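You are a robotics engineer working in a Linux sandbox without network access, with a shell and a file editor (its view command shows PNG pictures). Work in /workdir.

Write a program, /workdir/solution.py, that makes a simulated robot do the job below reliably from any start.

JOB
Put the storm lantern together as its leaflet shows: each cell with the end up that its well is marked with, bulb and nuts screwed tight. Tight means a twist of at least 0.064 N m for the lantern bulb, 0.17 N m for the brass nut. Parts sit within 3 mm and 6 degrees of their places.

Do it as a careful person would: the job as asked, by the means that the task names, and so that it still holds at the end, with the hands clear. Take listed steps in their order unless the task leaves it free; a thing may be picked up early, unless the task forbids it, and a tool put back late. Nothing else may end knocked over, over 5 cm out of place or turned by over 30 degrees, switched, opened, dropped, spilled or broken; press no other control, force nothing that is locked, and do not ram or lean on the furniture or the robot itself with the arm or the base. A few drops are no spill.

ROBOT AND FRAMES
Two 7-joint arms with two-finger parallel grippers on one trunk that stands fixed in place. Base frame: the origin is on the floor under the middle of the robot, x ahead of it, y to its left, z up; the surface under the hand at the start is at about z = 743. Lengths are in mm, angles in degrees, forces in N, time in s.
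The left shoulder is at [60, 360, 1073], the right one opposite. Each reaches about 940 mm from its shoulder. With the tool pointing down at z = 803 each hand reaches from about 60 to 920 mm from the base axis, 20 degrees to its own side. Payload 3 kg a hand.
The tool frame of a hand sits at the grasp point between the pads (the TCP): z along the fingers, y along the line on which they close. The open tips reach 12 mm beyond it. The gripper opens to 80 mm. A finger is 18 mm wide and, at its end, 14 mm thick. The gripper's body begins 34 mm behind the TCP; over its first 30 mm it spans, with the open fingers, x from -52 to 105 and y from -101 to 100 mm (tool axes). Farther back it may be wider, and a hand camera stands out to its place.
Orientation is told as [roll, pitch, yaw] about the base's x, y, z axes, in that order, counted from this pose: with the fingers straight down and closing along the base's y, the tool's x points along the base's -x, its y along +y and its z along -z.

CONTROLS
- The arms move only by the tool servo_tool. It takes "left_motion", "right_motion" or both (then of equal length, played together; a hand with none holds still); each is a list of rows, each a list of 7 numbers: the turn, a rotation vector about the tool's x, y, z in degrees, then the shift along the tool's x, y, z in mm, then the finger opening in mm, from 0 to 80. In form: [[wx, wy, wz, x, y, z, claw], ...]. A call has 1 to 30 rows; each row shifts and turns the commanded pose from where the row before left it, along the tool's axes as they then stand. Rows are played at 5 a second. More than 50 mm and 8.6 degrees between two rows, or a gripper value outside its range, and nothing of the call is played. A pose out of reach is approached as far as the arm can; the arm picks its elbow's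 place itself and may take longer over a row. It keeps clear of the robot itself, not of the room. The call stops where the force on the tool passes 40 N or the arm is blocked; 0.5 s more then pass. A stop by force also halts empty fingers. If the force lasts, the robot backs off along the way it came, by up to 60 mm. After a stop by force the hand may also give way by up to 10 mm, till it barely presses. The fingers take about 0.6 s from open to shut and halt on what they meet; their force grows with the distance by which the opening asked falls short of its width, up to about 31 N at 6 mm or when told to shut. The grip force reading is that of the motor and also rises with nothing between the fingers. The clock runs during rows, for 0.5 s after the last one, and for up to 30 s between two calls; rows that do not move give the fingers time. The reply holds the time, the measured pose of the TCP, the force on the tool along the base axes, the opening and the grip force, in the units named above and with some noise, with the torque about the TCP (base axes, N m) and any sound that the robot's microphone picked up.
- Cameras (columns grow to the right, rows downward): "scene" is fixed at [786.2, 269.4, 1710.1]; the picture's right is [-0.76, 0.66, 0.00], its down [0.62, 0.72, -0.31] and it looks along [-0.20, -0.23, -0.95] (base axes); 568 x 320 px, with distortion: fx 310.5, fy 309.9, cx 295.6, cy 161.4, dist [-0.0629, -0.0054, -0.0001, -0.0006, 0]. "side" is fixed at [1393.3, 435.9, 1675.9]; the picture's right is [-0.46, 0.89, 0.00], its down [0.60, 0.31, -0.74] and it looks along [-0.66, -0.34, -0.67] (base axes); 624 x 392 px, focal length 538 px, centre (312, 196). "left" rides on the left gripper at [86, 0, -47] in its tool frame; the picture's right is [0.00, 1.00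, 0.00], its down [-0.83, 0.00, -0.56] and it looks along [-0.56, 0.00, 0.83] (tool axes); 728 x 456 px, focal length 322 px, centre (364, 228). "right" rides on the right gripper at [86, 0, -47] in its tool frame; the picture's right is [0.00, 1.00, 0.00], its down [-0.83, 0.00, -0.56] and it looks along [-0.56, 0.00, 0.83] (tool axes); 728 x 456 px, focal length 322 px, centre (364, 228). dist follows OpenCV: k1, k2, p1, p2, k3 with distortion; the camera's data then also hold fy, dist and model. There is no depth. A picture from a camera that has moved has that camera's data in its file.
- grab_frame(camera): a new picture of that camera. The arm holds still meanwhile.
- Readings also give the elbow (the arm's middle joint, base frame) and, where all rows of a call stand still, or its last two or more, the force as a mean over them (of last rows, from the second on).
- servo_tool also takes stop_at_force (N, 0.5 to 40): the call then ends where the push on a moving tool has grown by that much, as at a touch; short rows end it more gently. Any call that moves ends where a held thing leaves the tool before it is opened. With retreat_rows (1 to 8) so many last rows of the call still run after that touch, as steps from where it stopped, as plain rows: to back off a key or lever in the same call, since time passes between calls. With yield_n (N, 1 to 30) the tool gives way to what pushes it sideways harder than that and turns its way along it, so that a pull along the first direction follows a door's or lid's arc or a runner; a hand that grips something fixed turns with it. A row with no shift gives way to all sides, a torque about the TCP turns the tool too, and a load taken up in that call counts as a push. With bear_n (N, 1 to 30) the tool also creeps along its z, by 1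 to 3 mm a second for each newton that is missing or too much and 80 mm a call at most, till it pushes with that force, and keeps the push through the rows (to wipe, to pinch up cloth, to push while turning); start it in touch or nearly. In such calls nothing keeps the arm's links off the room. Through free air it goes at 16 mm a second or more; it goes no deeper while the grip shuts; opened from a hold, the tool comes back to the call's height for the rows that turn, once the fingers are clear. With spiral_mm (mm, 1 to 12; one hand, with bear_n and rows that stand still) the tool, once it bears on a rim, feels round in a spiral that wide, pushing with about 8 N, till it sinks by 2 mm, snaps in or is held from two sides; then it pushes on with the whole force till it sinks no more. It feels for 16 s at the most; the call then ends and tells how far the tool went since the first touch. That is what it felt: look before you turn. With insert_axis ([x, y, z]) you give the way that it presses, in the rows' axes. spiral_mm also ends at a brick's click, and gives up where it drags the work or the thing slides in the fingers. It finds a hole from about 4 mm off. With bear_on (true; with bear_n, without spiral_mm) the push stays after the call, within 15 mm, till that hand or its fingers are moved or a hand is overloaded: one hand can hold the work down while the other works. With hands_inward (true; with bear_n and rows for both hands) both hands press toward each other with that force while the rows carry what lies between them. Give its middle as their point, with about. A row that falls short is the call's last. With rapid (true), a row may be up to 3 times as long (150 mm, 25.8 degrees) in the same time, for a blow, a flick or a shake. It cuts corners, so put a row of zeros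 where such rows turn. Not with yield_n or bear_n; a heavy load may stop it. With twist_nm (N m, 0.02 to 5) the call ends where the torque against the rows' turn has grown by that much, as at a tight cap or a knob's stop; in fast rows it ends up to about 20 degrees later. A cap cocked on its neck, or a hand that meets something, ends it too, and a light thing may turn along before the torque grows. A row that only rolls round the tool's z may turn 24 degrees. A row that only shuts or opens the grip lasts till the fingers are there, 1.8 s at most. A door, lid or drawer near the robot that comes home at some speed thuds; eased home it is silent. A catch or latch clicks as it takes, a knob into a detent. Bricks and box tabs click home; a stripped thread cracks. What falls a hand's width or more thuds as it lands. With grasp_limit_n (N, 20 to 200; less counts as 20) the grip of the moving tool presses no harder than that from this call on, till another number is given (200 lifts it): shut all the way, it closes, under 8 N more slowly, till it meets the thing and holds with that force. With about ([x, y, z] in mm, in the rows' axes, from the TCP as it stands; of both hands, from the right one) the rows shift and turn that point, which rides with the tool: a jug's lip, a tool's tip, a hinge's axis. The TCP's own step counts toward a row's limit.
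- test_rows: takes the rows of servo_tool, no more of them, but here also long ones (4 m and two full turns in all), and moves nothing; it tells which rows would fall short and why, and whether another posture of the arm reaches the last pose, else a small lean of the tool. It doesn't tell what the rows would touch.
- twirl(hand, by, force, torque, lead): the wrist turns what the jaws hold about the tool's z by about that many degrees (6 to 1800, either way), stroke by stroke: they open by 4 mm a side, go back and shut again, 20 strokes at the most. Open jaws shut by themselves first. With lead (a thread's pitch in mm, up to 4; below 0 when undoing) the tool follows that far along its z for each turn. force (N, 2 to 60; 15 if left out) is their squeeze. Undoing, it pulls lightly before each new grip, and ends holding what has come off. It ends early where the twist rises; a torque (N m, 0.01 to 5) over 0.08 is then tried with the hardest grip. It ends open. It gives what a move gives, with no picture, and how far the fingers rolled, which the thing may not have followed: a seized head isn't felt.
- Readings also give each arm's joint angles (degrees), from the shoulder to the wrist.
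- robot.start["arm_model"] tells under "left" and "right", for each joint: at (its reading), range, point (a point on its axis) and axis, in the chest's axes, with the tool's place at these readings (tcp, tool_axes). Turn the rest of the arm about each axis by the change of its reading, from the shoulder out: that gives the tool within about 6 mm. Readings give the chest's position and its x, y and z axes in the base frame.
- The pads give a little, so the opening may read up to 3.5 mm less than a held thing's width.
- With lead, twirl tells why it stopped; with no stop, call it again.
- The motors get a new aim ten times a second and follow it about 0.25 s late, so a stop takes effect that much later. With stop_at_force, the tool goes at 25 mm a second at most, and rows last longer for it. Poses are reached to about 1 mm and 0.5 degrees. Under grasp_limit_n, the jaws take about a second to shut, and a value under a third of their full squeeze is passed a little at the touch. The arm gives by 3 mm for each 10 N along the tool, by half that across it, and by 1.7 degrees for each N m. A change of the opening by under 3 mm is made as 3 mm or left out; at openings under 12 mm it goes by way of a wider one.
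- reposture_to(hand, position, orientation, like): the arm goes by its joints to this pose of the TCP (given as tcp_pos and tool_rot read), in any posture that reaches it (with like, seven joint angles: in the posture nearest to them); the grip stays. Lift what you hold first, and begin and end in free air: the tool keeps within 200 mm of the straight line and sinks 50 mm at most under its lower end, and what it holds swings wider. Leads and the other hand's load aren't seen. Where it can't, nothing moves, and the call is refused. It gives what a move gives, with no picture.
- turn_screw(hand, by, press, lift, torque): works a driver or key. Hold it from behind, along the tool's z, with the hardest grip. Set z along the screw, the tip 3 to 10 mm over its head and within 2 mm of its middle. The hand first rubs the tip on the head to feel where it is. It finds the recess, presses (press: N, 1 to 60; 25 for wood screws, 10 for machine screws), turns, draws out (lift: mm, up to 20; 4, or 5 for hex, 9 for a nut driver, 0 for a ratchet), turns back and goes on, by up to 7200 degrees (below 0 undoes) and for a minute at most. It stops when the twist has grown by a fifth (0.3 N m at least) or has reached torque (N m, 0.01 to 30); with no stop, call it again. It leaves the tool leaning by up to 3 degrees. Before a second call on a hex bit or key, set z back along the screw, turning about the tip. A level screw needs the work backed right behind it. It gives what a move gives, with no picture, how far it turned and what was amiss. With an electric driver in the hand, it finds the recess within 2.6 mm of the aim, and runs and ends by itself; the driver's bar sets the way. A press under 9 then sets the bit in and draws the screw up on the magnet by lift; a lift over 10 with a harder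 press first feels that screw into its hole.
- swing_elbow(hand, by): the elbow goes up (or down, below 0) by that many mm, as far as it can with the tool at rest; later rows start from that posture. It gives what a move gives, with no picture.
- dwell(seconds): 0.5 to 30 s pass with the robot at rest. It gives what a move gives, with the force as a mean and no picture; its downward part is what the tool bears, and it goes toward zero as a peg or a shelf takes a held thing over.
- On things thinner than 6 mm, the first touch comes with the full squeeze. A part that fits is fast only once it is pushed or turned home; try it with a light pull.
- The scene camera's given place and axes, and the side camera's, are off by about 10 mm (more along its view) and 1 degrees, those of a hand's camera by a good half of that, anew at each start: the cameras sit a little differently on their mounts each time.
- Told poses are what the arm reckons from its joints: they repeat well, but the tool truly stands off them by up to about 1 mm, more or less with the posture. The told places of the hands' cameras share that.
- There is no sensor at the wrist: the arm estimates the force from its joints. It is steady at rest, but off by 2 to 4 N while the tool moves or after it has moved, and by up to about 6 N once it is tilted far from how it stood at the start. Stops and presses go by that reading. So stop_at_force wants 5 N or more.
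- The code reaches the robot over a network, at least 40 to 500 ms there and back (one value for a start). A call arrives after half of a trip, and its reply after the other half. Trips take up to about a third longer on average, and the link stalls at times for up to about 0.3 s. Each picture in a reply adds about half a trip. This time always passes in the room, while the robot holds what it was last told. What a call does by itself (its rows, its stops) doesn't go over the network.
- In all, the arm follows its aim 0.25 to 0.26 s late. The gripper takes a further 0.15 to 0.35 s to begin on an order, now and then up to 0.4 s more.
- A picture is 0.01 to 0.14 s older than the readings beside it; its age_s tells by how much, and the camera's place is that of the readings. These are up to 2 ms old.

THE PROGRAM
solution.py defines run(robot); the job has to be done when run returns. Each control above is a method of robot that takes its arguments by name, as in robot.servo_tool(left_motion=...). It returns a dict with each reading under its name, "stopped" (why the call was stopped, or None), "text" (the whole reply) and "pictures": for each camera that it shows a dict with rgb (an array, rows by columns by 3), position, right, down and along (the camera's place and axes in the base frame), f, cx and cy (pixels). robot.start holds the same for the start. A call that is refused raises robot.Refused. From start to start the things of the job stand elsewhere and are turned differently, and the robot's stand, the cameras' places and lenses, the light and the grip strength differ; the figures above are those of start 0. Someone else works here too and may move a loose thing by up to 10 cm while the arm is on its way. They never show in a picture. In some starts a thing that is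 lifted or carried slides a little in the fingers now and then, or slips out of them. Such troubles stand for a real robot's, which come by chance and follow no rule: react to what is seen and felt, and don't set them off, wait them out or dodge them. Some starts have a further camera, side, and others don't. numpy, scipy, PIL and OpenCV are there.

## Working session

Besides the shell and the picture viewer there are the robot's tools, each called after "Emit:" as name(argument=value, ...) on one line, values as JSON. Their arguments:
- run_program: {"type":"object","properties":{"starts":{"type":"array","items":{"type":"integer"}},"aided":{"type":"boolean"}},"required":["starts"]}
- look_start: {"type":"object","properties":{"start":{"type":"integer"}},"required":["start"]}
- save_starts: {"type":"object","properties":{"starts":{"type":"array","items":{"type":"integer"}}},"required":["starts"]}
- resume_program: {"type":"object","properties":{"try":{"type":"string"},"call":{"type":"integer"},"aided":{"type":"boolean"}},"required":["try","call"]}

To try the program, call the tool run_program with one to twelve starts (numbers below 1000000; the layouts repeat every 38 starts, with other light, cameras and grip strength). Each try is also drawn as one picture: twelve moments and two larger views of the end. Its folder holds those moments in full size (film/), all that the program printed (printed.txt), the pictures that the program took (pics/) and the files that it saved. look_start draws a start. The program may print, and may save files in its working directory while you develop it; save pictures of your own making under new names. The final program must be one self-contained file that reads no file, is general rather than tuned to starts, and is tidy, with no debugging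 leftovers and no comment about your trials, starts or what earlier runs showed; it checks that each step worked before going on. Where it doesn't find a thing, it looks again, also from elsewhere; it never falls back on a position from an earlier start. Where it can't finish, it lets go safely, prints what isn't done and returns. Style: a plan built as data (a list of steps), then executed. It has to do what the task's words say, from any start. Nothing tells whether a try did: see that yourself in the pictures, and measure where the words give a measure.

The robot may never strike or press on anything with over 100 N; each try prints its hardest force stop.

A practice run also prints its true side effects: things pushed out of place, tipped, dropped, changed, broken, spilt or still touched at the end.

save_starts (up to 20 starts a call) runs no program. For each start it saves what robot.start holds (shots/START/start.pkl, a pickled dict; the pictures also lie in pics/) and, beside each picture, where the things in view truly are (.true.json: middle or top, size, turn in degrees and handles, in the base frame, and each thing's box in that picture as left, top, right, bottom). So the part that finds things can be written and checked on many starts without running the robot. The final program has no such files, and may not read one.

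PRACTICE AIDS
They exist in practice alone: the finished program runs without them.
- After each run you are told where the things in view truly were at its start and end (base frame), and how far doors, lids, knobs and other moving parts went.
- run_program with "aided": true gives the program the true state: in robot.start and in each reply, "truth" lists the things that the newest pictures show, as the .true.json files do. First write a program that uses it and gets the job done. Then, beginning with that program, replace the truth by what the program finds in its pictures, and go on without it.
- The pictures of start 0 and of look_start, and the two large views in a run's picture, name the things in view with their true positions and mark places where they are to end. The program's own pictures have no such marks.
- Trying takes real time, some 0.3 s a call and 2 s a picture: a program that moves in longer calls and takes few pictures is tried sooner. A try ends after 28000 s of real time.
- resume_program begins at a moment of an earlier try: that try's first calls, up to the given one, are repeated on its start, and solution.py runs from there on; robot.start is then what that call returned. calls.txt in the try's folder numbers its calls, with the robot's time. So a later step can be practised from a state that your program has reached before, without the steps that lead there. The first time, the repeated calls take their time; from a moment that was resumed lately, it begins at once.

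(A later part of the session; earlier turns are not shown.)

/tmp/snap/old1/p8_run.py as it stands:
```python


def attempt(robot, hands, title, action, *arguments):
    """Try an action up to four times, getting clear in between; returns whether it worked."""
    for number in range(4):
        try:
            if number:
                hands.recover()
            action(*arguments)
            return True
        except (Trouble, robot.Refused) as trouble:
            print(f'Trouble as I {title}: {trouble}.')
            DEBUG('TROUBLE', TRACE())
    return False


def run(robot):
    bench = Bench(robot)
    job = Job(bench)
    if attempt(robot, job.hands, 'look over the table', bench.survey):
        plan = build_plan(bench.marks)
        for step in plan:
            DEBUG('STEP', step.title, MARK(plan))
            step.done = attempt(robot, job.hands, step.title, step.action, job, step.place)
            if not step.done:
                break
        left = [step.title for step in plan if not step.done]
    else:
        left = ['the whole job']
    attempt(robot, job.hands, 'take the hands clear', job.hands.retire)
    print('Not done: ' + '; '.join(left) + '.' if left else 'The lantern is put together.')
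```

```bash
cd /workdir/dev; cat p7_job.py
```

```text
# ---------------------------------------------------------------- the job

SEATED = 3.5        # most that a picture shows a seated part above its seat
PROBES = [np.zeros(3)] + [far * heading(angle + 33 * far) for far in (0.9, 1.8) for angle in range(0, 360, 60)]


class Job:
    """The actions that the plan's steps are made of."""

    def __init__(self, bench):
        self.bench, self.hands = bench, Hands(bench)

    def seat(self, place):
        return self.bench.base.pose @ place.seat

    def height(self, arm, place):
        """Of the held part above its seat."""
        if arm.width < arm.held_width - 4:
            raise Trouble(f'the {place.kind.name} has left the fingers')
        return arm.held.pose[2, 3] - self.seat(place)[2, 3]

    # -- getting there

    def approach(self, arm, place, hold, spin):
        """Come over the place from above, looking again and again at the lantern and at what the hand holds."""
        bench, views = self.bench, []

        def tool(aside, rise):
            pose = moved(self.seat(place) @ turn(spin * Z), (place.entry + rise) * Z) @ inverse(arm.hold if arm.held else hold)
            options = [pose @ shift(0, share * aside, 0) for share in (1, 0.7, 0.4)]
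            return next((option for option in options if arm.posture(moved(option, 15 * Z)) is not None), pose)
        bench.go_over(arm, tool(*place.looks[0]))
        bench.sight_lantern([arm.look()], arm.held)
        for aside, rise in place.looks:
            (arm.move if aside else arm.creep)(tool(aside, rise))
            views.append(arm.look())
            if arm.held:
                self.hands.regard(arm, views[-1])
            bench.sight_lantern(views, arm.held)
        arm.creep(tool(0, 3))

    def hand_for(self, place):
        """(arm, hold, width, spin, height to let go at) for the hand that gets at the place most easily."""
        hold, width = place.straight_holds()[0]
        options = [(self.hands.planner.seating(arm, hold, width, place), arm) for arm in self.bench.arms if not arm.held]
        seating, arm = min(options, key=lambda option: option[0] or (np.inf,))
        if not seating:
            raise Trouble(f'no hand can get at the {place.kind.name}')
        return arm, hold, width, *seating[1:]

    def reach(self, place):
        """The arm whose open fingers are round the part in its place; one is brought there if none is."""
        for arm in self.bench.arms:
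            if distance(arm.tool, self.seat(place) @ inverse(place.straight_holds()[0][0])) < 27:
                return arm
        arm, hold, width, spin, drop = self.hand_for(place)
        arm.grip(width + 9)
        self.approach(arm, place, hold, spin)
        arm.creep(moved(arm.aim, (drop - place.entry - 3) * Z))
        return arm

    def down_to(self, arm, place, rise, speed, force):
        """Feel the held part down to a height above its seat; returns the height that it gets to."""
        stopped = arm.follow([moved(arm.aim, (rise - self.height(arm, place)) * Z)], step=speed, stop_at_force=force)
        DEBUG('down', rise, stopped and stopped[:30], self.height(arm, place), arm.force)
        return self.height(arm, place)

    def enter(self, place):
        """Fetch a part and feel it into its guide; returns the arm and the height to let go at."""
        arm = self.hands.fetch(place)
        seating = self.hands.planner.seating(arm, arm.hold, arm.width, place)
        if not seating:
            raise Trouble(f'the {place.kind.name} cannot be put in as it is held')
        _, spin, drop = seating
        self.approach(arm, place, arm.hold, spin)
        over = arm.aim
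        for offset in PROBES:
            if offset.any():
                arm.move(at_height(arm.aim, over[2, 3]), moved(over, offset), step=3)
            if self.down_to(arm, place, place.entry - 7, 1.2, 6) < place.entry - 1.5:
                return arm, drop
        raise Trouble(f'the {place.kind.name} does not go in')

    def settle(self, part, place):
        place.part, part.pose, part.placed = part, self.seat(place), True

    def release(self, place):
        part = place.part
        place.part, place.turns, part.placed = None, 0.0, False
        return part

    def leave_in(self, arm, place):
        self.settle(arm.held, place)
        self.hands.let_go(arm, 8)

    # -- checking

    def rise_in_picture(self, view, place):
        """How far the picture shows the part above its seat; None if it does not show it there."""
        bench, seat, fits = self.bench, self.seat(place), []
        others = [part.thing for part in bench.lantern() if part is not place.part]
        for rise in (0, 4, 8):
            pose = moved(seat, rise * Z)
            motion, score = fit([(place.kind.shape, pose)], [view], shift(pose[:3, 3]), (1, 1, 0.5, 0.3, 0.3, 3), others, 8)
            fits.append((score, (motion @ pose - seat)[2, 3]))
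        score, rise = max(fits)
        DEBUG('inspect', place.kind.name, score, rise, colour_share(Part(place.kind, seat), [view], others))
        return rise if score > place.kind.least_score else None

    def rise_seen(self, arm, place):
        """Take the hand off and see, if need be from three sides, how far the part stands above where it should."""
        self.hands.withdraw(arm)
        sides = [arm.aim @ shift(0, aside, 0) for aside in (60, -60)]
        rises = []
        for pose in [arm.aim] + [pose for pose in sides if arm.posture(pose) is not None]:
            arm.move(pose)
            view = arm.look()
            self.bench.sight_lantern([view])
            rise = self.rise_in_picture(view, place)
            rises += [] if rise is None else [rise - place.unscrewed]
            if rises and rises[-1] < SEATED:
                break
        return min(rises, default=None)

    def inspect(self, arm, place):
        rise = self.rise_seen(arm, place)
        if rise is None:
            raise Trouble(f'the {place.kind.name} does not show in its seat')
        if rise > SEATED:
            raise Trouble(f'the {place.kind.name} shows {rise:.0f} mm above its seat')

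    def look_in(self, place):
        """Bring a free hand over the place, and see how far a part stands above its seat; None if none shows."""
        arm, hold, _, spin, _ = self.hand_for(place)
        arm.grip(OPEN)
        self.bench.go_over(arm, self.seat(place) @ turn(spin * Z) @ inverse(hold))
        return self.rise_seen(arm, place)

    def recover(self, place=None):
        """Get clear after trouble, find the lantern and what has got away, and put down what keeps making trouble."""
        bench = self.bench
        lost = self.hands.back_off()
        if bench.lantern_lost:
            bench.seek_lantern()
        if place and place.part and self.look_in(place) is None:
            lost.append(self.release(place))
        for part in lost:
            over_seat = place and part.kind is place.kind and np.hypot(*(part.pose - self.seat(place))[:2, 3]) < 8
            if over_seat and self.look_in(place) is not None:
                self.settle(part, place)
            else:
                bench.seek(part)
        for arm in bench.arms:
            arm.setbacks += 1
            if arm.held and arm.setbacks > 1:
                self.hands.empty()

    def take_out(self, place):
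        """Lift a part that has not gone home, so as to put it in anew."""
        arm = self.reach(place)
        self.hands.close_on(arm, place.part, place.straight_holds()[0][1])
        self.release(place)
        arm.creep(moved(arm.aim, (place.entry + 10) * Z))

    # -- actions

    def bring_in_reach(self, _):
        """Fetch out what the lantern would hide, sliding the empty base aside if need be, and get the rods in reach."""
        bench, hands, planner = self.bench, self.hands, self.hands.planner
        hands.empty()
        for _ in range(10):
            part = next((part for part in bench.parts if part.kind.holds and planner.hidden(part)), None)
            if not part:
                break
            route = planner.shifting(part, lambda: distance(part.pose, bench.home) > 140 and not planner.hidden(part))
            slide = None if route else planner.slide_aside(part)
            DEBUG('hidden', part.kind.name, P(part.pose), route and P(route.lay), slide and P(slide[1]))
            if slide:
                hands.slide_base(*slide)
            elif not route:
                break
            elif hands.pick(part, route.grasp):
                hands.put_down(route.grasp.arm, route.lay)
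        slide = planner.slide_home()
        if slide:
            DEBUG('home', P(slide[1]))
            hands.slide_base(*slide)
            if distance(bench.base.pose, slide[1]) > 5:
                raise Trouble('the base has not come to where it should stand')

    def put_in(self, place):
        if place.part:
            if place.kind is KINDS['cell'] or (self.look_in(place) or 0) < SEATED:
                return
            self.take_out(place)
        arm, drop = self.enter(place)
        if self.height(arm, place) > drop + 6:
            self.down_to(arm, place, drop + 4, 4, 12)
        height = self.down_to(arm, place, drop or -6, 1.2, 26 if self.height(arm, place) > drop + 6 else 12)
        if height > drop + 3:
            raise Trouble(f'the {place.kind.name} sticks {height:.0f} mm above its seat')
        self.leave_in(arm, place)
        if place.kind is not KINDS['cell']:
            self.inspect(arm, place)

    def press_home(self, place):
        """Push a cell down with the shut fingers, which tells its height as well."""
        self.put_in(place)
        arm = self.reach(place)
        top = place.part.cloud[:, 2].max() + FINGER_REACH
        arm.move(at_height(arm.aim, top + 30))
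        arm.grip(0)
        arm.follow([at_height(arm.aim, top + 3)], step=4, stop_at_force=8)
        arm.follow([at_height(arm.aim, top - 8)], step=1.5, stop_at_force=28)
        rise = arm.tool[2, 3] - top
        DEBUG('press', rise, arm.force)
        if not -5 < rise < 3:
            raise Trouble(f'the cell is felt {rise:.0f} mm above its seat')
        self.inspect(arm, place)

    def start_thread(self, place):
        """Set a part on its thread: bear lightly on it, turn and waggle it till it has slid down to where that begins."""
        if place.part:
            return
        arm, _ = self.enter(place)
        seat = self.seat(place)
        forth = [seat @ turn(-angle * Z) @ inverse(seat) @ arm.aim for angle in range(5, 40, 5)]
        for waggle in (0, 0.3, 0.5, 0.7, 0.7):
            way = [moved(pose, waggle * heading(60 * k)) for k, pose in enumerate(forth[::-1] + forth)] if waggle else forth
            arm.follow([at_height(pose, arm.aim[2, 3]) for pose in way + forth[-1:]], swing=6, bear_n=5)
            height = self.height(arm, place)
            DEBUG('run on', height, arm.force, arm.reply['stopped'])
            if height < place.thread.length + 1.8:
                break
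        if height > place.thread.length + 6:
            raise Trouble(f'the {place.kind.name} does not get down to its thread')
        self.leave_in(arm, place)

    def stroke(self, arm, place, most, twist, swing):
        """Turn the part on by one stroke of the wrist; returns the angle at which the twist was reached, or None."""
        thread, seat = place.thread, self.seat(place)
        across = seat @ downward(180 if seat[:3, 0] @ arm.tool[:3, 0] > 0 else 0)
        start = moved(across @ turn(-thread.stroke / 2 * Z), (place.unscrewed + thread.grip) * Z)
        arm.move(arm.aim @ turn(turn_between(arm.aim, start)[2] * Z), start)
        by = min(most, thread.stroke, 73 * swing, arm.roll_room(arm.joints) - 8)
        width = place.straight_holds()[0][1]
        self.hands.shut_on(arm, place.kind, width)
        slack = arm.torque @ arm.tool[:3, 2]      # the stop counts from this reading, which is chance at rest
        end = start @ turn(by * Z)
        stopped = arm.follow([end], swing=swing, twist_nm=float(max(0.05, twist + slack)))
        arm.aim = arm.aim if stopped else end
        rolled = turn_between(start, arm.tool)[2]
        place.turns += rolled / 360
        DEBUG('stroke', '%.0f %.0f%s lvl %.2f slack %.2f end %.2f turns %.2f' % (by, rolled, '*' if stopped else '', twist, slack, arm.torque @ arm.tool[:3, 2], place.turns), (inverse(seat) @ arm.tool)[:3, 3], arm.force, arm.width, TRUE(arm, place, swing < 8))
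        self.bench.move_base(shift((arm.tool - end)[:2, 3], 0))     # the lantern creeps, and draws the hand along
        arm.grip(width + 8)
        if stopped and 'torque grew' not in stopped:
            raise Trouble(f'the {arm.side} arm {stopped}')
        return rolled if stopped else None

    def screw(self, place, goal):
        """Turn the part on till it has made so many turns or keeps stalling; returns the arm."""
        self.start_thread(place)
        arm, thread, stalls = self.reach(place), place.thread, 0
        while place.turns < goal - 0.03 and stalls < (2 if place.turns > thread.turns - 0.03 else 5):
            if stalls or place.turns > thread.turns - 0.55:
                stall = self.stroke(arm, place, 360 * (goal - place.turns), thread.limit, 1.5)
            else:
                stall = self.stroke(arm, place, 360 * (thread.turns - 0.5 - place.turns), thread.limit + 0.06, 8)
            stalls = stalls + 1 if stall is not None and stall < 15 else 0
        if place.turns < thread.turns - 2:
            raise Trouble(f'the {place.kind.name} jams after {place.turns:.1f} turns')
        return arm

    def run_down(self, place):
        """Screw a nut down till it just touches: tightened alone, it would tip the hood."""
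        self.inspect(self.screw(place, place.thread.turns), place)

    def tighten(self, place):
        """Turn well past the seat, where the pads slide on the part, and then feel that it bears the twist."""
        for _ in range(3):
            arm = self.screw(place, max(place.turns, place.thread.turns) + 0.65)
            if any(self.stroke(arm, place, 80, place.thread.torque, 1.5) is not None for _ in range(3)):
                self.inspect(arm, place)
                return
        raise Trouble(f'the {place.kind.name} does not come tight')


# ---------------------------------------------------------------- the plan

@dataclass
class Thread:
    pitch: float
    length: float       # from where it catches down to the seat
    torque: float       # the twist that has to be felt in the end; more than what counts as tight
    limit: float        # the twist at which any turning stops
    stroke: float       # how far the hand can roll among the other parts
    grip: float         # height of the TCP above the part's underside while it is turned

    @property
    def turns(self):
        return self.length / self.pitch


@dataclass
class Place:
    """Where a part belongs, in the frame of the base, and how it gets there."""
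    kind: Kind
    seat: np.ndarray
    entry: float                            # height above the seat at which the part meets its guide
    drops: tuple = (0,)                     # heights above the seat at which it may be let go
    looks: tuple = ((0, 45), (0, 8))        # where to aim from: aside along the tool's y, and above the entry
    thread: Thread = None
    part: Part = None                       # what has been put there
    turns: float = 0.0                      # how far that has been screwed

    @property
    def unscrewed(self):
        """How far a part on the thread still stands above its seat."""
        return max(0.0, self.thread.length - self.turns * self.thread.pitch) if self.thread else 0.0

    def straight_holds(self):
        """The holds with which an upright hand seats the part."""
        return [(hold, width) for hold, width in self.kind.holds if hold[2, 2] * self.seat[2, 2] < -0.99]


@dataclass
class Step:
    title: str
    action: callable
    place: Place
    vital: bool = True      # whether the later steps rest on it
    done: bool = False


def build_plan(marks):
    """The leaflet's steps, with each cell turned as its well is marked."""
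    ends = {1: ('plus', shift(0, 0, 7.2)), -1: ('minus', shift(0, 0, 68) @ turn(180 * X))}
    past_it = ((120, 40), (-120, 40), (0, 10))
    lid = Place(KINDS['battery lid'], shift(0, 0, DECK), ROD_TOP - DECK, looks=past_it)
    cone = Place(KINDS['reflector cone'], shift(0, 0, 73.8), 18, (0, 2, 4, 6))
    bulb = Place(KINDS['bulb'], shift(0, 0, 79.7), 12.3, thread=Thread(2.8, 8.1, 0.16, 0.19, 104, 48))
    globe = Place(KINDS['globe'], shift(0, 0, GLOBE_SEAT), 17, looks=((0, 70), (0, 8)))
    hood = Place(KINDS['hood'], shift(0, 0, HOOD_SEAT), 22, looks=past_it)
    first, second = (Place(KINDS['brass nut'], shift(x, 0, 154.5), 17.5, (6,), thread=Thread(1, 5.95, 0.19, 0.4, 128, 21))
                     for x in (ROD_X, -ROD_X))
    plan = [Step('bring everything within reach', Job.bring_in_reach, None, vital=False)]
    for mark, corner in sorted(zip(marks, CORNERS), reverse=True):
        end, seat = ends[mark]
        well = Place(KINDS['cell'], shift(np.multiply(corner, WELL_XY), 0) @ seat, 41, (2, 4, 6, 9, 12, 15, 18, 21, 24))
        plan += [Step(f'put in a cell with its {end} end up', Job.put_in, well),
                 Step('press that cell home', Job.press_home, well)]
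    return plan + [
        Step('put on the battery lid', Job.put_in, lid),
        Step('put on the reflector cone', Job.put_in, cone),
        Step('set the bulb in its socket', Job.start_thread, bulb),
        Step('screw the bulb tight', Job.tighten, bulb),
        Step('put on the globe', Job.put_in, globe),
        Step('put on the hood', Job.put_in, hood),
        Step('set the first nut on its rod', Job.start_thread, first),
        Step('run the first nut down', Job.run_down, first),
        Step('set the second nut on its rod', Job.start_thread, second),
        Step('run the second nut down', Job.run_down, second),
        Step('screw the second nut tight', Job.tighten, second, vital=False),
        Step('screw the first nut tight', Job.tighten, first, vital=False),
        Step('go over the second nut again', Job.tighten, second, vital=False)]
```

```bash
cd /workdir/dev; cat p0_head.py p1_geom.py p3_arm.py
```

```text
"""Assemble the storm lantern as its leaflet shows.

Lengths are in mm and angles in degrees. A pose is a 4 x 4 matrix; a part's own frame
lies in the middle of its underside, with z up and x along the line of the rods.
"""
from contextlib import contextmanager, suppress
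from dataclasses import dataclass
from functools import lru_cache, partial
from itertools import product

import cv2
import numpy as np
from scipy.spatial import ConvexHull, cKDTree
from scipy.spatial.transform import Rotation


# ---------------------------------------------------------------- geometry

X, Y, Z = np.eye(3)
inverse = np.linalg.inv


def unit(v):
    v = np.asarray(v, float)
    return v / np.maximum(np.linalg.norm(v, axis=-1, keepdims=True), 1e-9)


def shift(*offset):
    pose = np.eye(4)
    pose[:3, 3] = np.hstack(offset)
    return pose


def turn(rotation_vector):
    pose = np.eye(4)
    pose[:3, :3] = cv2.Rodrigues(np.radians(np.asarray(rotation_vector, float)))[0]
    return pose


def apply(pose, points):
    return np.asarray(points, float) @ pose[:3, :3].T + pose[:3, 3]


def turn_between(a, b):
    """Rotation vector, in the axes of a, that turns a into b."""
    return Rotation.from_matrix(a[:3, :3].T @ b[:3, :3]).as_rotvec(degrees=True)


def distance(a, b):
    return float(np.linalg.norm(a[:3, 3] - b[:3, 3]))


def bearing(v):
    return float(np.degrees(np.arctan2(v[1], v[0])))


def heading(angle):
    return np.array([np.cos(np.radians(angle)), np.sin(np.radians(angle)), 0.0])


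def angle_between(u, v):
    return float(np.degrees(np.arccos(np.clip(unit(u) @ unit(v), -1, 1))))


def wrap(angle, period=360):
    return (angle + period / 2) % period - period / 2


def moved(pose, offset):
    """The pose shifted along the base axes."""
    return shift(offset) @ pose


def at_height(pose, z):
    return moved(pose, (z - pose[2, 3]) * Z)


def between(a, b, share):
    return moved(a @ turn(share * turn_between(a, b)), share * (b - a)[:3, 3])


def upright(pose, z):
    """The pose, stood level at a height."""
    return shift(pose[:2, 3], z) @ turn(bearing(pose[:3, 0]) * Z)


def spun_like(pose, like):
    """The pose, spun about its own z so that its y axis comes as near as it can to that of `like`."""
    return pose @ turn((bearing(like[:3, 1] @ pose[:3, :3]) - 90) * Z)


def downward(yaw, lean=0.0, toward=None):
    """Tool pointing down with its camera facing `yaw`; the fingers lean to `toward`."""
    axis = -heading((yaw if toward is None else toward) + 90)
    return turn(lean * axis) @ turn(yaw * Z) @ turn(180 * Y)

# ---------------------------------------------------------------- arms

OPEN = 80.0
FINGER_REACH = 12.0
FLIP = np.diag([-1.0, 1.0, -1.0])       # the tool's axes where its told angles are zero
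DRAWN_IN = (-35, 0, 118, 0, 97)         # second to sixth joint, with the hand high and near the shoulder
HAND_BOXES = [((-21, -102, -112), (21, 102, -34)),    # body
              ((-52, -16, -83), (-21, 16, -46)),      # box on its back
              ((21, -5, -100), (80, 5, -72)),         # camera stalk
              ((75, -13, -83), (111, 13, -47)),       # camera
              ((-26, -60, -112), (26, 60, -72)),      # shoulder of the body
              ((-32, -32, -112), (32, 32, -88))]      # flange


def told_angles(tool):
    """Roll, pitch and yaw of a tool pose."""
    axes = tool[:3, :3] @ FLIP
    yaw = bearing(axes[:, 0])
    rest = turn(-yaw * Z)[:3, :3] @ axes
    return [bearing((rest[1, 1], -rest[1, 2])), bearing((rest[0, 0], -rest[2, 0])), yaw]


def finger_boxes(opening):
    boxes = []
    for side in (1, -1):
        for half_x, inner, outer, back, front in ((9, 0, 14.5, -8, FINGER_REACH), (10.5, 8, 26, -34, -8)):
            ys = sorted([side * (opening / 2 + inner), side * (opening / 2 + outer)])
            boxes.append(((-half_x, ys[0], back), (half_x, ys[1], front)))
    return boxes


def hand_gap(tool, boxes, points):
    """Least distance, up to 40 mm, from the hand's boxes and its wrist to any of the points."""
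    local = apply(inverse(tool), points)
    low, high = np.array(HAND_BOXES + boxes, float).transpose(1, 0, 2)
    local = local[(local[:, 2] < high[:, 2].max() + 40) & (np.abs(local) < (150, 150, 300)).all(axis=1)]
    if not len(local):
        return 40.0
    outside = np.maximum(np.maximum(low[:, None] - local, local - high[:, None]), 0)
    gap = np.sqrt(np.einsum('bij,bij->bi', outside, outside).min())
    wrist = np.hypot(np.maximum(np.hypot(local[:, 0], local[:, 1]) - 45, 0), np.maximum(local[:, 2] + 110, 0))
    return float(min(gap, wrist.min(), 40.0))


def box_corners(box, margin=0.0):
    ends = np.add(box, [[-margin], [margin]])
    return np.array([(x, y, z) for x in ends[:, 0] for y in ends[:, 1] for z in ends[:, 2]])


def hand_corners(tool, boxes):
    return apply(tool, np.concatenate([box_corners(box) for box in HAND_BOXES + boxes]))


def wrist_underside(tool):
    ball = unit([-Z] + [heading(angle) - 0.6 * Z for angle in range(0, 360, 45)])
    return np.concatenate(apply(tool, [(0, 0, -170), (0, 0, -245)])[:, None] + 62 * ball)


@lru_cache
def hand_shape(opening):
    return Shape(*[Body([(0.5, low[2]), (0.5, high[2])], at=np.add(low, high)[:2] / 2,
                        core=np.subtract(high, low)[:2] / 2) for low, high in HAND_BOXES + finger_boxes(opening)])


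def segment_gap(a, b, points):
    along = np.clip((points - a) @ (b - a) / ((b - a) @ (b - a)), 0, 1)
    return float(np.linalg.norm(points - a - along[:, None] * (b - a), axis=1).min())


class Trouble(Exception):
    """A step did not work out; the message says what was seen or felt."""


class Arm:
    """One arm: its kinematics, its moves and its camera."""

    def __init__(self, robot, side):
        self.robot, self.side = robot, side
        model = robot.start['arm_model'][side]
        chest = np.eye(4)
        chest[:3, :3] = np.array(robot.start['chest axes']).T
        chest[:3, 3] = robot.start['chest position']
        self.rest_joints = np.array(model['at'], float)
        self.limits = np.array(model['range'], float)
        self.points = apply(chest, model['point'])
        self.axes = unit(np.array(model['axis']) @ chest[:3, :3].T)
        self.rest_tool = shift(apply(chest, model['tcp']))
        self.rest_tool[:3, :3] = Rotation.from_matrix(chest[:3, :3] @ np.array(model['tool_axes']).T).as_matrix()
        self.roll_sign = np.sign(self.axes[6] @ self.rest_tool[:3, 2])
        self.shoulder = self.points[0]
        self.mount_error = np.zeros(6)
        self.opening = OPEN
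        self.held = None        # the part in the fingers
        self.hold = None        # its pose in the tool frame
        self.held_width = 0.0
        self.setbacks = 0       # how often there was trouble since it was gripped
        self.take(robot.start)
        self.aim = self.tool

    # -- readings

    def take(self, reply):
        self.reply = reply
        self.tool = shift(reply[self.side + '_tcp_pos'])
        angles = Rotation.from_euler('xyz', reply[self.side + '_tool_rot'], degrees=True)
        self.tool[:3, :3] = angles.as_matrix() @ FLIP
        self.joints = np.array(reply[self.side + '_joint angles'], float)
        self.width = reply[self.side + '_grip_width']
        self.force = np.array(reply[self.side + '_contact_force'], float)
        self.torque = np.array(reply[self.side + '_wrist_torque'], float)
        if self.held:
            self.held.pose = self.tool @ self.hold

    def boxes(self):
        """The fingers, and what they hold, as boxes in the tool frame."""
        if not self.held:
            return finger_boxes(self.opening)
        cloud = apply(self.hold, self.held.kind.shape.cloud)
        return finger_boxes(self.width) + [(cloud.min(axis=0), cloud.max(axis=0))]

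    def look(self):
        picture = self.robot.grab_frame(camera=self.side)['pictures'][self.side]
        return View(self, picture)

    # -- kinematics

    def forward(self, joints):
        chain, points, axes = np.eye(4), [], []
        for point, axis, angle in zip(self.points, self.axes, joints - self.rest_joints):
            points.append(chain[:3, :3] @ point + chain[:3, 3])
            axes.append(chain[:3, :3] @ axis)
            joint = turn(axis * angle)
            joint[:3, 3] = point - joint[:3, :3] @ point
            chain = chain @ joint
        return chain @ self.rest_tool, np.array(points), np.array(axes)

    def posture(self, tool):
        """Joint angles that reach the pose with the elbow up and room to spare, or None."""
        if np.linalg.norm(tool[:3, 3] - 207 * tool[:3, 2] - self.shoulder) > 805:
            return None
        first = self.axes[0][2] * bearing(tool[:3, 3] - 207 * tool[:3, 2] - self.shoulder)
        joints = np.array([first, 15, 0, 110, 0, 60, 0.0])
        joints[6] = self.roll_sign * bearing((inverse(self.forward(joints)[0]) @ tool)[:3, 0])
        for _ in range(30):
            now, points, axes = self.forward(joints)
            error = np.r_[(tool[:3, 3] - now[:3, 3]) / 300, now[:3, :3] @ np.radians(turn_between(now, tool))]
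            if np.linalg.norm(error) < 0.002:
                break
            jacobian = np.r_[np.cross(axes, now[:3, 3] - points).T / 300, axes.T]
            jacobian[:, 2] = 0
            step = np.degrees(jacobian.T @ np.linalg.solve(jacobian @ jacobian.T + 1e-3 * np.eye(6), error))
            joints = joints + step * min(1, 30 / np.abs(step).max())
            joints[3] = max(joints[3], 31)
        else:
            return None
        middle = self.limits[6].mean()
        joints[6] = middle + wrap(joints[6] - middle)
        return joints if self.joint_room(joints) > 2 else None

    def joint_room(self, joints):
        return float(np.minimum(joints - self.limits[:, 0], self.limits[:, 1] - joints).min())

    def roll_room(self, joints):
        """How far the wrist can still roll clockwise."""
        return float(np.max(self.roll_sign * (self.limits[6] - joints[6])))

    def link_gap(self, joints, points):
        """Least distance to any of the points from the forearm, from its bulge on the inner side and from the wrist."""
        tool, at, axes = self.forward(joints)
        bulge = at[4] - np.sign(self.shoulder[1]) * 82 * axes[5]
        rods = (at[3], at[4], 65), (bulge + 0.5 * (at[3] - at[4]), bulge, 58), (at[4], apply(tool, (0, 0, -207)), 58)
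        return min(segment_gap(a, b, points) - radius for a, b, radius in rods)

    def drawn_in(self, joints, share):
        """The posture with the hand drawn in and up by that share, facing the same way."""
        return joints + share * (np.r_[joints[0], DRAWN_IN, joints[6]] - joints)

    # -- moves

    def rows(self, way, step, swing):
        rows, pose = [], self.aim
        for goal in way:
            rotation, offset = turn_between(pose, goal).round(4), (goal[:3, 3] - pose[:3, 3]).round(4)
            pace = swing if rotation[:2].any() or offset.any() else 2.6 * swing
            count = max(1, int(np.ceil(max(np.linalg.norm(offset) / step, np.linalg.norm(rotation) / pace))))
            for _ in range(count):
                along = pose[:3, :3].T @ offset / count
                rows.append([float(v) for v in (*rotation / count, *along, self.opening)])
                pose = pose @ shift(along) @ turn(rotation / count)
        return rows

    def play(self, rows, **options):
        """Send rows; returns why they were stopped, or None."""
        for first in range(0, len(rows), 30):
            self.take(self.robot.servo_tool(**{self.side + '_motion': rows[first:first + 30]}, **options))
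            if self.reply['stopped']:
                break
        return self.reply['stopped']

    def at(self, pose):
        return distance(self.tool, pose) < 0.9 and np.linalg.norm(turn_between(self.tool, pose)) < 0.7

    def follow(self, way, step=30.0, swing=8.0, **options):
        """Go through the poses in straight lines; returns why it was stopped, or None."""
        stopped = self.play(self.rows(way, step, swing) + [[0.0] * 6 + [self.opening]], **options)
        self.aim = way[-1] if self.at(way[-1]) and not stopped else self.tool
        return stopped

    def move(self, *way, step=30.0, **options):
        """A move that has to arrive."""
        for _ in range(3):
            stopped = self.follow(way, step, **options)
            if stopped:
                raise Trouble(f'the {self.side} arm {stopped}')
            if self.at(way[-1]):
                return
            way = way[-1:]
        DEBUG('short', self.side, (way[-1] - self.tool)[:3, 3], turn_between(self.tool, way[-1]), self.joints, self.posture(way[-1]), self.reply['text'].split('chest axes')[1][50:])
        if distance(self.tool, way[-1]) > 3:
            raise Trouble(f'the {self.side} arm falls short of its goal')

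    def creep(self, *way):
        """A slow move among things, which ends at a touch."""
        self.move(*way, step=5.0, stop_at_force=9)

    def hop(self, joints, goal, splits=2):
        """One move by the joints; if the robot finds no way, it is made in halves."""
        try:
            self.take(self.robot.reposture_to(hand=self.side, position=goal[:3, 3].tolist(),
                                              orientation=told_angles(goal), like=joints.tolist()))
        except self.robot.Refused:
            DEBUG('refused', self.joints, joints)
            if not splits:
                raise
            halfway = (self.joints + joints) / 2
            self.hop(halfway, self.forward(halfway)[0], splits - 1)
            self.hop(joints, goal, splits - 1)
        self.aim = self.tool
        if self.reply['stopped']:
            raise Trouble(f"the {self.side} arm {self.reply['stopped']}")

    def swing(self, postures, goal):
        """Go through the postures by the joints, in hops short enough to stay near straight, and end at the pose."""
        hops = []
        for a, b in zip(postures, postures[1:]):
            if np.abs(b - a).max() > 0.5:
                trace = [self.forward(joints)[0] for joints in np.linspace(a, b, 7)]
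                count = int(max(sum(map(distance, trace, trace[1:])) / 480, np.abs(b - a).max() / 160)) + 1
                hops += list(np.linspace(a, b, count + 1)[1:])
        for joints in hops[:-1]:
            self.hop(joints, self.forward(joints)[0])
        self.hop(postures[-1], goal)

    def grip(self, opening):
        self.opening = float(np.clip(opening, 0, OPEN))
        self.play([[0.0] * 6 + [self.opening]])
```

```bash
cd /workdir/dev; cat p2_parts.py p6_hands.py p8_run.py
```

```text
def ears(bottom, top):
    return [body for side in (1, -1) for body in (
        Body([(7.5, bottom), (7.5, top)], sharp=[1], at=(side * 53.5, 0), core=(10, 1.4)),
        Body([(3.3, bottom), (3.3, top)], sharp=[1], at=(side * ROD_X, 0), hollow=True))]


TABLE = 743.0
ROD_X, ROD_TOP, WELL_XY, DECK = 62.0, 172.0, 23.0, 48.0
GLOBE_SEAT, HOOD_SEAT = 73.4, 143.4
CORNERS = ((1, 1), (-1, 1), (-1, -1), (1, -1))
BASE = Shape(
    Body([(18.3, 1), (18.3, DECK)], sharp=[1], core=(31.6, 31.6)),
    *[Body([(16.95, 8), (16.95, DECK)], sharp=[1], at=np.multiply(c, WELL_XY), hollow=True) for c in CORNERS],
    *[Body([(2.8, 23), (2.8, 150), (2.95, 151), (2.95, 170.4), (2, ROD_TOP)], sharp=[4], at=(x, 0))
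      for x in (ROD_X, -ROD_X)],
    *[Body([(1, 0), (1, 20)], at=(x, 0), core=(9, 8), outlined=False) for x in (60, -60)])
LID = Shape(
    Body([(18.3, 0), (18.3, 25.4)], sharp=[1], core=(31.5, 31.5)), *ears(0, 7.7),
    Body([(25.2, 25.4), (25.2, 29.5)], sharp=[0]), Body([(23.7, 25.4), (23.7, 29.5)], sharp=[0, 1], hollow=True),
    Body([(13.1, 25.4), (13.1, 43.9)], sharp=[0, 1]), Body([(7.2, 30), (7.2, 43.9)], sharp=[1], hollow=True))
HOOD = Shape(
    Body([(49.9, 6), (49.9, 11), (15, 24)]), *ears(6.5, 10.7),
    Body([(4, 24), (4, 54)], core=(14, 0.1), outlined=False))
CELL = Shape(Body([(13.6, 0), (15.6, 0.01), (16.2, 0.6), (16.2, 41.2), (16.2, 59.4), (15.6, 60), (12.9, 60.01)],
                  sharp=[0, 3, 6]))
CONE = Shape(
    Body([(21.4, 0), (22, 4.4), (22, 8.6), (16.4, 17.2)], sharp=[3]),
    Body([(13.4, 0.8), (13.4, 17.2)], sharp=[0, 1], hollow=True))
GLOBE = Shape(
    Body([(29.25, 0), (29.25, 76)], sharp=[1]), Body([(26.8, 0), (26.8, 76)], sharp=[0, 1], hollow=True), clear=True)
BULB = Shape(Body([(6.6, 0), (6.6, 12), (10.8, 12.01), (15.1, 16.2), (15.1, 42.2), (12.1, 51), (6.2, 56.1), (1, 57.5)],
                  sharp=[0, 1, 2]))
NUT = Shape(
    Body([(7.7, 0), (7.7, 6.2), (12.1, 6.21), (12.1, 15), (11.2, 16.1)]),
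    Body([(2.8, 0), (2.8, 16.1)], sharp=[1], hollow=True))
STAND = Shape(Body([(12, 0), (12, 16)], sharp=[1]), Body([(7.5, 0), (7.5, 16)], sharp=[1], hollow=True))


@dataclass
class Colour:
    """Logarithms of ratios in a picture."""
    red: np.ndarray         # red to green
    blue: np.ndarray        # blue to green
    light: np.ndarray       # green to that of the table nearby
    warmth: np.ndarray      # red to green, against the same of the table nearby

    def green(self):
        return self.red < -0.13

    def yellow(self):
        return (self.blue < -0.42) & (self.red > -0.05) & (self.light > -1)

    def navy(self):
        return (self.blue > -0.05) & (self.red < 0.03)

    def white(self):
        return (self.light > 0.1) & (np.abs(self.red) < 0.15) & (self.blue > -0.22)

    def shade(self):
        return (self.light < -0.3) & (self.red > -0.15)

    def plain(self):
        return (np.abs(self.light) < 0.45) & (self.red > -0.15) & (self.blue > -0.45)

    def glassy(self):
        return (self.warmth < -0.02) & (self.warmth > -0.13) & (np.abs(self.light) < 0.4)


def circle(radius, height):
    return np.array([radius * heading(angle) + height * Z for angle in range(0, 360, 30)])


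def hold_at(height, pitch, roll=0.0, twist=0.0):
    """A part's pose in the tool frame: gripped at a height on its axis, the tool pitched away from that axis."""
    return inverse(shift(0, 0, height) @ turn(roll * Z) @ turn((180 + pitch) * Y) @ turn(twist * Z))


def holds(width, *grips, rolls=range(0, 360, 15), twist=0):
    """(hold, width between the pads) for each (height, pitch) and each roll about the part's axis."""
    return [(hold_at(height, signed, roll, twist), width)
            for height, pitch in grips for roll in rolls for signed in sorted({pitch, -pitch % 360})]


@dataclass(eq=False)
class Kind:
    """What a sort of part looks like, how it may rest, and where it can be gripped."""
    name: str
    shape: Shape
    count: int
    colours: list
    holds: list
    tilts: tuple = (0,)         # of its axis at rest on the table; the usual one first
    round: bool = True
    least_score: float = 0.45

    def resting(self, tilt):
        """Its pose on a table at the origin."""
        pose = turn(tilt * Y) @ shift(0, 0, -self.shape.height / 2)
        return moved(pose, -apply(pose, self.shape.cloud)[:, 2].min() * Z)


KINDS = {kind.name: kind for kind in (
    Kind('base', BASE, 1, [(Colour.green, circle(46, DECK + 0.1))],
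         holds(36, (DECK - 2, 0), rolls=(45, 135, 225, 315)), round=False),
    Kind('battery lid', LID, 1, [(Colour.green, circle(40, 25.5)), (Colour.white, circle(10, 44))],
         holds(26.2, (45.5, 0), (47, 15), (48, 30), (48, 42), rolls=range(0, 360, 5)), round=False),
    Kind('hood', HOOD, 1, [(Colour.green, circle(40, 15))],
         holds(8, (48, 0), (48, 15), (48, 30), (48, 42), rolls=(0, 180))
         + holds(36, (42, 15), (42, 30), (42, 42), rolls=(90, 270)), round=False),
    Kind('globe', GLOBE, 1, [(Colour.glassy, circle(27, 15)), (Colour.glassy, circle(27, 40))],
         holds(58.5, (68, 0), (66, 15), (64, 30), (62, 42), (20, 90), (8, 180)), tilts=(0, 90), least_score=0.37),
    Kind('cell', CELL, 4,
         [(Colour.yellow, circle(14.5, 60.1)), (Colour.yellow, circle(16.3, 45)), (Colour.navy, circle(16.3, 22))],
         holds(32.4, (55, 0), (52, 15), (50, 30), (49, 42), (47, 55), (44, 90), (16, 90), (5, 180))
         + holds(61, (30.5, 90), twist=90), tilts=(0, 90, 180, 10)),
    Kind('bulb', BULB, 1, [(Colour.white, circle(15.2, 35)), (Colour.white, circle(12.3, 51))],
         holds(30.2, (47, 0), (19, 90), (19, 105), (19, 120), (19, 75))
         + holds(57.5, (28.7, 90), twist=90) + holds(57.5, (28.7, 90), twist=-90), tilts=(90,)),
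    Kind('reflector cone', CONE, 1, [(Colour.shade, circle(7, 1)), (Colour.plain, circle(19.5, 13))],
         holds(44, (13.5, 0), (15, 15), (16, 30), (16, 42), (3, 180)), tilts=(0, 180), least_score=0.35),
    Kind('brass nut', NUT, 2, [(Colour.yellow, circle(*spot)) for spot in ((7.5, 16.2), (12.2, 11), (10, 6.1), (5.3, -0.1))],
         holds(24.2, (18, 0), (16, 15), (16, 26), (16, 36), (16, 44), (15, 53), (11, 90), (4, 180)),
         tilts=(0, 180, 40, 75, 14)),
    Kind('bulb stand', STAND, 1, [(Colour.white, circle(9.8, 16.1)), (Colour.shade, circle(3, 8))], holds=[], least_score=0.62))}


@dataclass(eq=False)
class Part:
    kind: Kind
    pose: np.ndarray
    placed: bool = False
    score: float = 0.0          # how well the last pictures showed it
    sights: int = 0             # how many pictures those were

    @property
    def thing(self):
        return self.kind.shape, self.pose

    @property
    def cloud(self):
        return apply(self.pose, self.kind.shape.cloud)

    @property
    def middle(self):
        return apply(self.pose, (0, 0, min(self.kind.shape.height, 76) / 2))

    @contextmanager
    def supposed_at(self, pose):
        was, self.pose = self.pose, pose
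        try:
            yield
        finally:
            self.pose = was

    def overlaps(self, other):
        if np.linalg.norm(self.middle - other.middle) > 160:
            return False
        gaps = cKDTree(other.cloud[:, :2]).query(self.cloud[::3, :2])[0]
        return np.mean(gaps < 3) > 0.3

# ---------------------------------------------------------------- handling parts

class Hands:
    """Takes parts up, passes them from hand to hand and puts them down."""

    def __init__(self, bench):
        self.bench, self.planner = bench, Planner(bench)

    def shut_on(self, arm, kind, width):
        arm.grip(0)
        found = arm.width
        if not -5 < found - width < 3:
            arm.grip(width + 12)
            raise Trouble(f'the fingers shut to {found:.0f} mm where the {kind.name} should be')

    def close_on(self, arm, part, width):
        self.shut_on(arm, part.kind, width)
        DEBUG('closed', part.kind.name, arm.width, arm.reply[arm.side + '_finger_force'], arm.force)
        arm.held, arm.hold, arm.held_width, arm.setbacks = part, inverse(arm.tool) @ part.pose, arm.width, 0

    def let_go(self, arm, room):
        arm.held = None
        arm.grip(arm.width + room)

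    def withdraw(self, arm, back=30.0):
        stopped = arm.follow([arm.aim @ shift(0, 0, -back)], step=15)
        if stopped:
            raise Trouble(f'the {arm.side} arm {stopped}')
        self.bench.rise(arm)

    def close_in(self, part, grasp):
        """Bring the open fingers round a part on the table; returns False where it turns out to lie otherwise."""
        bench, arm, planned, views = self.bench, grasp.arm, part.pose, []

        def tool(back):
            return part.pose @ inverse(grasp.hold) @ shift(0, 0, -back)
        arm.grip(grasp.opening)
        with bench.trying(tool(0)):
            bench.go_over(arm, tool(LOOKOUT))
        for way in ((LOOKOUT, 40), (30, 0)):
            views.append(arm.look())
            there = bench.confirm(part, views)
            DEBUG('pick look', part.kind.name, P(part.pose), part.score)
            if not there or distance(planned, part.pose) > 4 or np.linalg.norm(turn_between(planned, part.pose)) > 8:
                self.withdraw(arm, 0)
                if not there:
                    bench.seek(part, views[-1:])
                return False
            with bench.trying(tool(0)):
                arm.creep(*map(tool, way))
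        return True

    def pick(self, part, grasp):
        """Take a part from the table; returns whether it lay there."""
        if not self.close_in(part, grasp):
            return False
        arm = grasp.arm
        self.close_on(arm, part, grasp.width)
        arm.move(self.planner.lift(arm), step=15)
        self.regard(arm, arm.look())
        return True

    def slide_base(self, grasp, goal):
        """Take the empty base by two of its wells and slide it over the table."""
        arm, base = grasp.arm, self.bench.base
        if not self.close_in(base, grasp):
            return
        self.shut_on(arm, base.kind, grasp.width)
        hold = inverse(arm.aim) @ upright(base.pose, TABLE)
        try:
            arm.move(moved(arm.aim, 2 * Z), moved(goal, 2 * Z) @ inverse(hold), goal @ inverse(hold), step=5)
        finally:
            base.pose = arm.tool @ hold
            arm.grip(grasp.opening)
        self.withdraw(arm)
        self.bench.sight_lantern([arm.look()])

    def regard(self, arm, view):
        """Measure in a picture how the part sits in the fingers; if that is not plain, try it tipped and shifted there."""
        part, spread = arm.held, np.array([1.0, 3.0, 1.5, 2.0, 0.4, 1.0])

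        def trial(hold, reach, slack):
            motion, score = fit([(part.kind.shape, view.tool @ hold)], [view], view.tool, slack * spread, reach=reach)
            return score, inverse(view.tool) @ motion @ view.tool @ hold
        score, hold = trial(arm.hold, 6, 1)
        if score < part.kind.least_score + 0.1:
            rivals = [trial(shift(x, 0, 0) @ turn(pitch * Y) @ arm.hold, 8, 2) for x in (-2, 0, 2) for pitch in range(-40, 41, 10)]
            rival = max(trial(arm.hold, 24, 3), *rivals, key=lambda pair: pair[0])
            DEBUG('rival', score, rival[0])
            score, hold = rival if rival[0] > score + 0.12 else (score, hold)
        DEBUG('regard', part.kind.name, (hold @ inverse(arm.hold))[:3, 3], turn_between(np.eye(4), hold @ inverse(arm.hold)), score)
        if score < part.kind.least_score:
            raise Trouble(f'it does not show how the {part.kind.name} sits in the fingers')
        arm.hold = spun_like(hold, arm.hold) if part.kind.round else hold
        part.pose = arm.tool @ arm.hold

    def pass_on(self, giver, take):
        """Pass the held part to the other hand; returns that arm."""
        bench, part, taker = self.bench, giver.held, self.bench.other(giver)
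        poses = self.planner.meeting(giver, take)
        if not poses:
            raise Trouble(f'the {part.kind.name} cannot be passed on as it is held')
        DEBUG('meeting', P(poses[0]), P(poses[1]))
        bench.go(giver, poses[0])
        self.regard(giver, giver.look())
        hold, seen, views = spun_like(take, inverse(poses[1]) @ part.pose), part.pose, []
        taker.grip(giver.width + 16)
        bench.travel(taker, seen @ inverse(hold) @ shift(0, 0, -PASSING))
        for back in (75, 30):
            taker.creep(seen @ inverse(hold) @ shift(0, 0, -back))
            views.append(taker.look())
            motion, score = fit([(part.kind.shape, seen)], views, taker.tool, (1, 1, 0, 2, 2, 2),
                                [(hand_shape(round(giver.width)), giver.tool)], reach=8)
            DEBUG('pass', (inverse(taker.tool) @ motion @ taker.tool)[:3, :3] @ Z, (motion @ seen - seen)[:3, 3], score)
            seen = spun_like(motion @ seen, seen)
        if score < part.kind.least_score:
            raise Trouble(f'the {taker.side} hand does not see the {part.kind.name} in the other hand')
        taker.creep(seen @ inverse(hold))
        part.pose = seen
        self.close_on(taker, part, giver.width)
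        self.let_go(giver, 16)
        giver.move(giver.aim @ shift(0, 0, -PASSING), step=20)
        self.regard(taker, taker.look())
        return taker

    def put_down(self, arm, pose):
        """Set the held part on the table."""
        part = arm.held

        def tool(rise):
            return moved(pose, rise * Z) @ inverse(arm.hold)
        with self.bench.trying(tool(0)):
            self.bench.go(arm, tool(30))
        with suppress(Trouble):
            self.regard(arm, arm.look())
        if not arm.follow([tool(8)], step=5, stop_at_force=9):
            arm.follow([tool(-2)], step=1.5, stop_at_force=6)
        self.let_go(arm, 12)
        part.pose = pose
        self.withdraw(arm)

    def fetch(self, place):
        """Get a part for the place into a hand that can seat it; returns that arm."""
        bench, kind = self.bench, place.kind
        for _ in range(7):
            arm = next((arm for arm in bench.arms if arm.held), None)
            if arm:
                route = self.planner.onward(arm, place)
            else:
                if all(part.placed for part in bench.parts if part.kind is kind):
                    bench.parts.append(bench.search(kind))
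                route = self.planner.next_route([part for part in bench.parts if part.kind is kind and not part.placed], place)
                if not route:
                    raise Trouble(f'no hand can get at the {kind.name}')
                arm = route.grasp.arm
                DEBUG('route', route.part.kind.name, arm.side, P(route.part.pose), route.cost, route.grasp.width, route.take is not None, route.lay is not None)
                if not self.pick(route.part, route.grasp):
                    continue
            if route.lay is None:
                return arm if route.take is None else self.pass_on(arm, route.take)
            self.put_down(arm, route.lay)
        raise Trouble(f'no hand can bring the {kind.name} to its place')

    def back_off(self):
        """Take both hands clear of whatever they are at; returns the parts that have left the fingers."""
        bench, lost, reply = self.bench, [], self.bench.robot.dwell(seconds=1)
        for arm in bench.arms:
            arm.take(reply)
            arm.aim = arm.tool
            if arm.held and arm.width < arm.held_width - 4:
                lost.append(arm.held)
                arm.held = None
        for arm in sorted(bench.arms, key=lambda arm: bool(arm.held)):
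            if distance(arm.tool, bench.other(arm).tool) < PASSING - 10:
                self.withdraw(arm, PASSING)
            elif not bench.parked(arm):
                self.withdraw(arm, 0 if arm.held else 30)
        return lost

    def empty(self):
        for arm in self.bench.arms:
            if arm.held:
                self.put_down(arm, self.planner.anywhere(arm))

    def retire(self):
        """Put down what is held, and park both arms."""
        self.back_off()
        self.empty()
        for arm in self.bench.arms:
            self.bench.park(arm)


def attempt(robot, title, action, recover):
    """Try an action up to five times, getting clear in between; returns whether it worked."""
    for number in range(5):
        try:
            if number:
                recover()
            action()
            return True
        except (Trouble, robot.Refused) as trouble:
            print(f'Trouble as I {title}: {trouble}.')
            DEBUG('TROUBLE', TRACE())
    return False


def run(robot):
    bench = Bench(robot)
    job = Job(bench)
    if attempt(robot, 'look over the table', bench.survey, job.recover):
        plan = build_plan(bench.marks)
        for step in plan:
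            DEBUG('STEP', step.title, MARK(plan))
            step.done = attempt(robot, step.title, partial(step.action, job, step.place), partial(job.recover, step.place))
            if step.vital and not step.done:
                break
        left = [step.title for step in plan if not step.done]
    else:
        left = ['the whole job']
    attempt(robot, 'take the hands clear', job.hands.retire, job.hands.back_off)
    print('Not done: ' + '; '.join(left) + '.' if left else 'The lantern is put together.')
```

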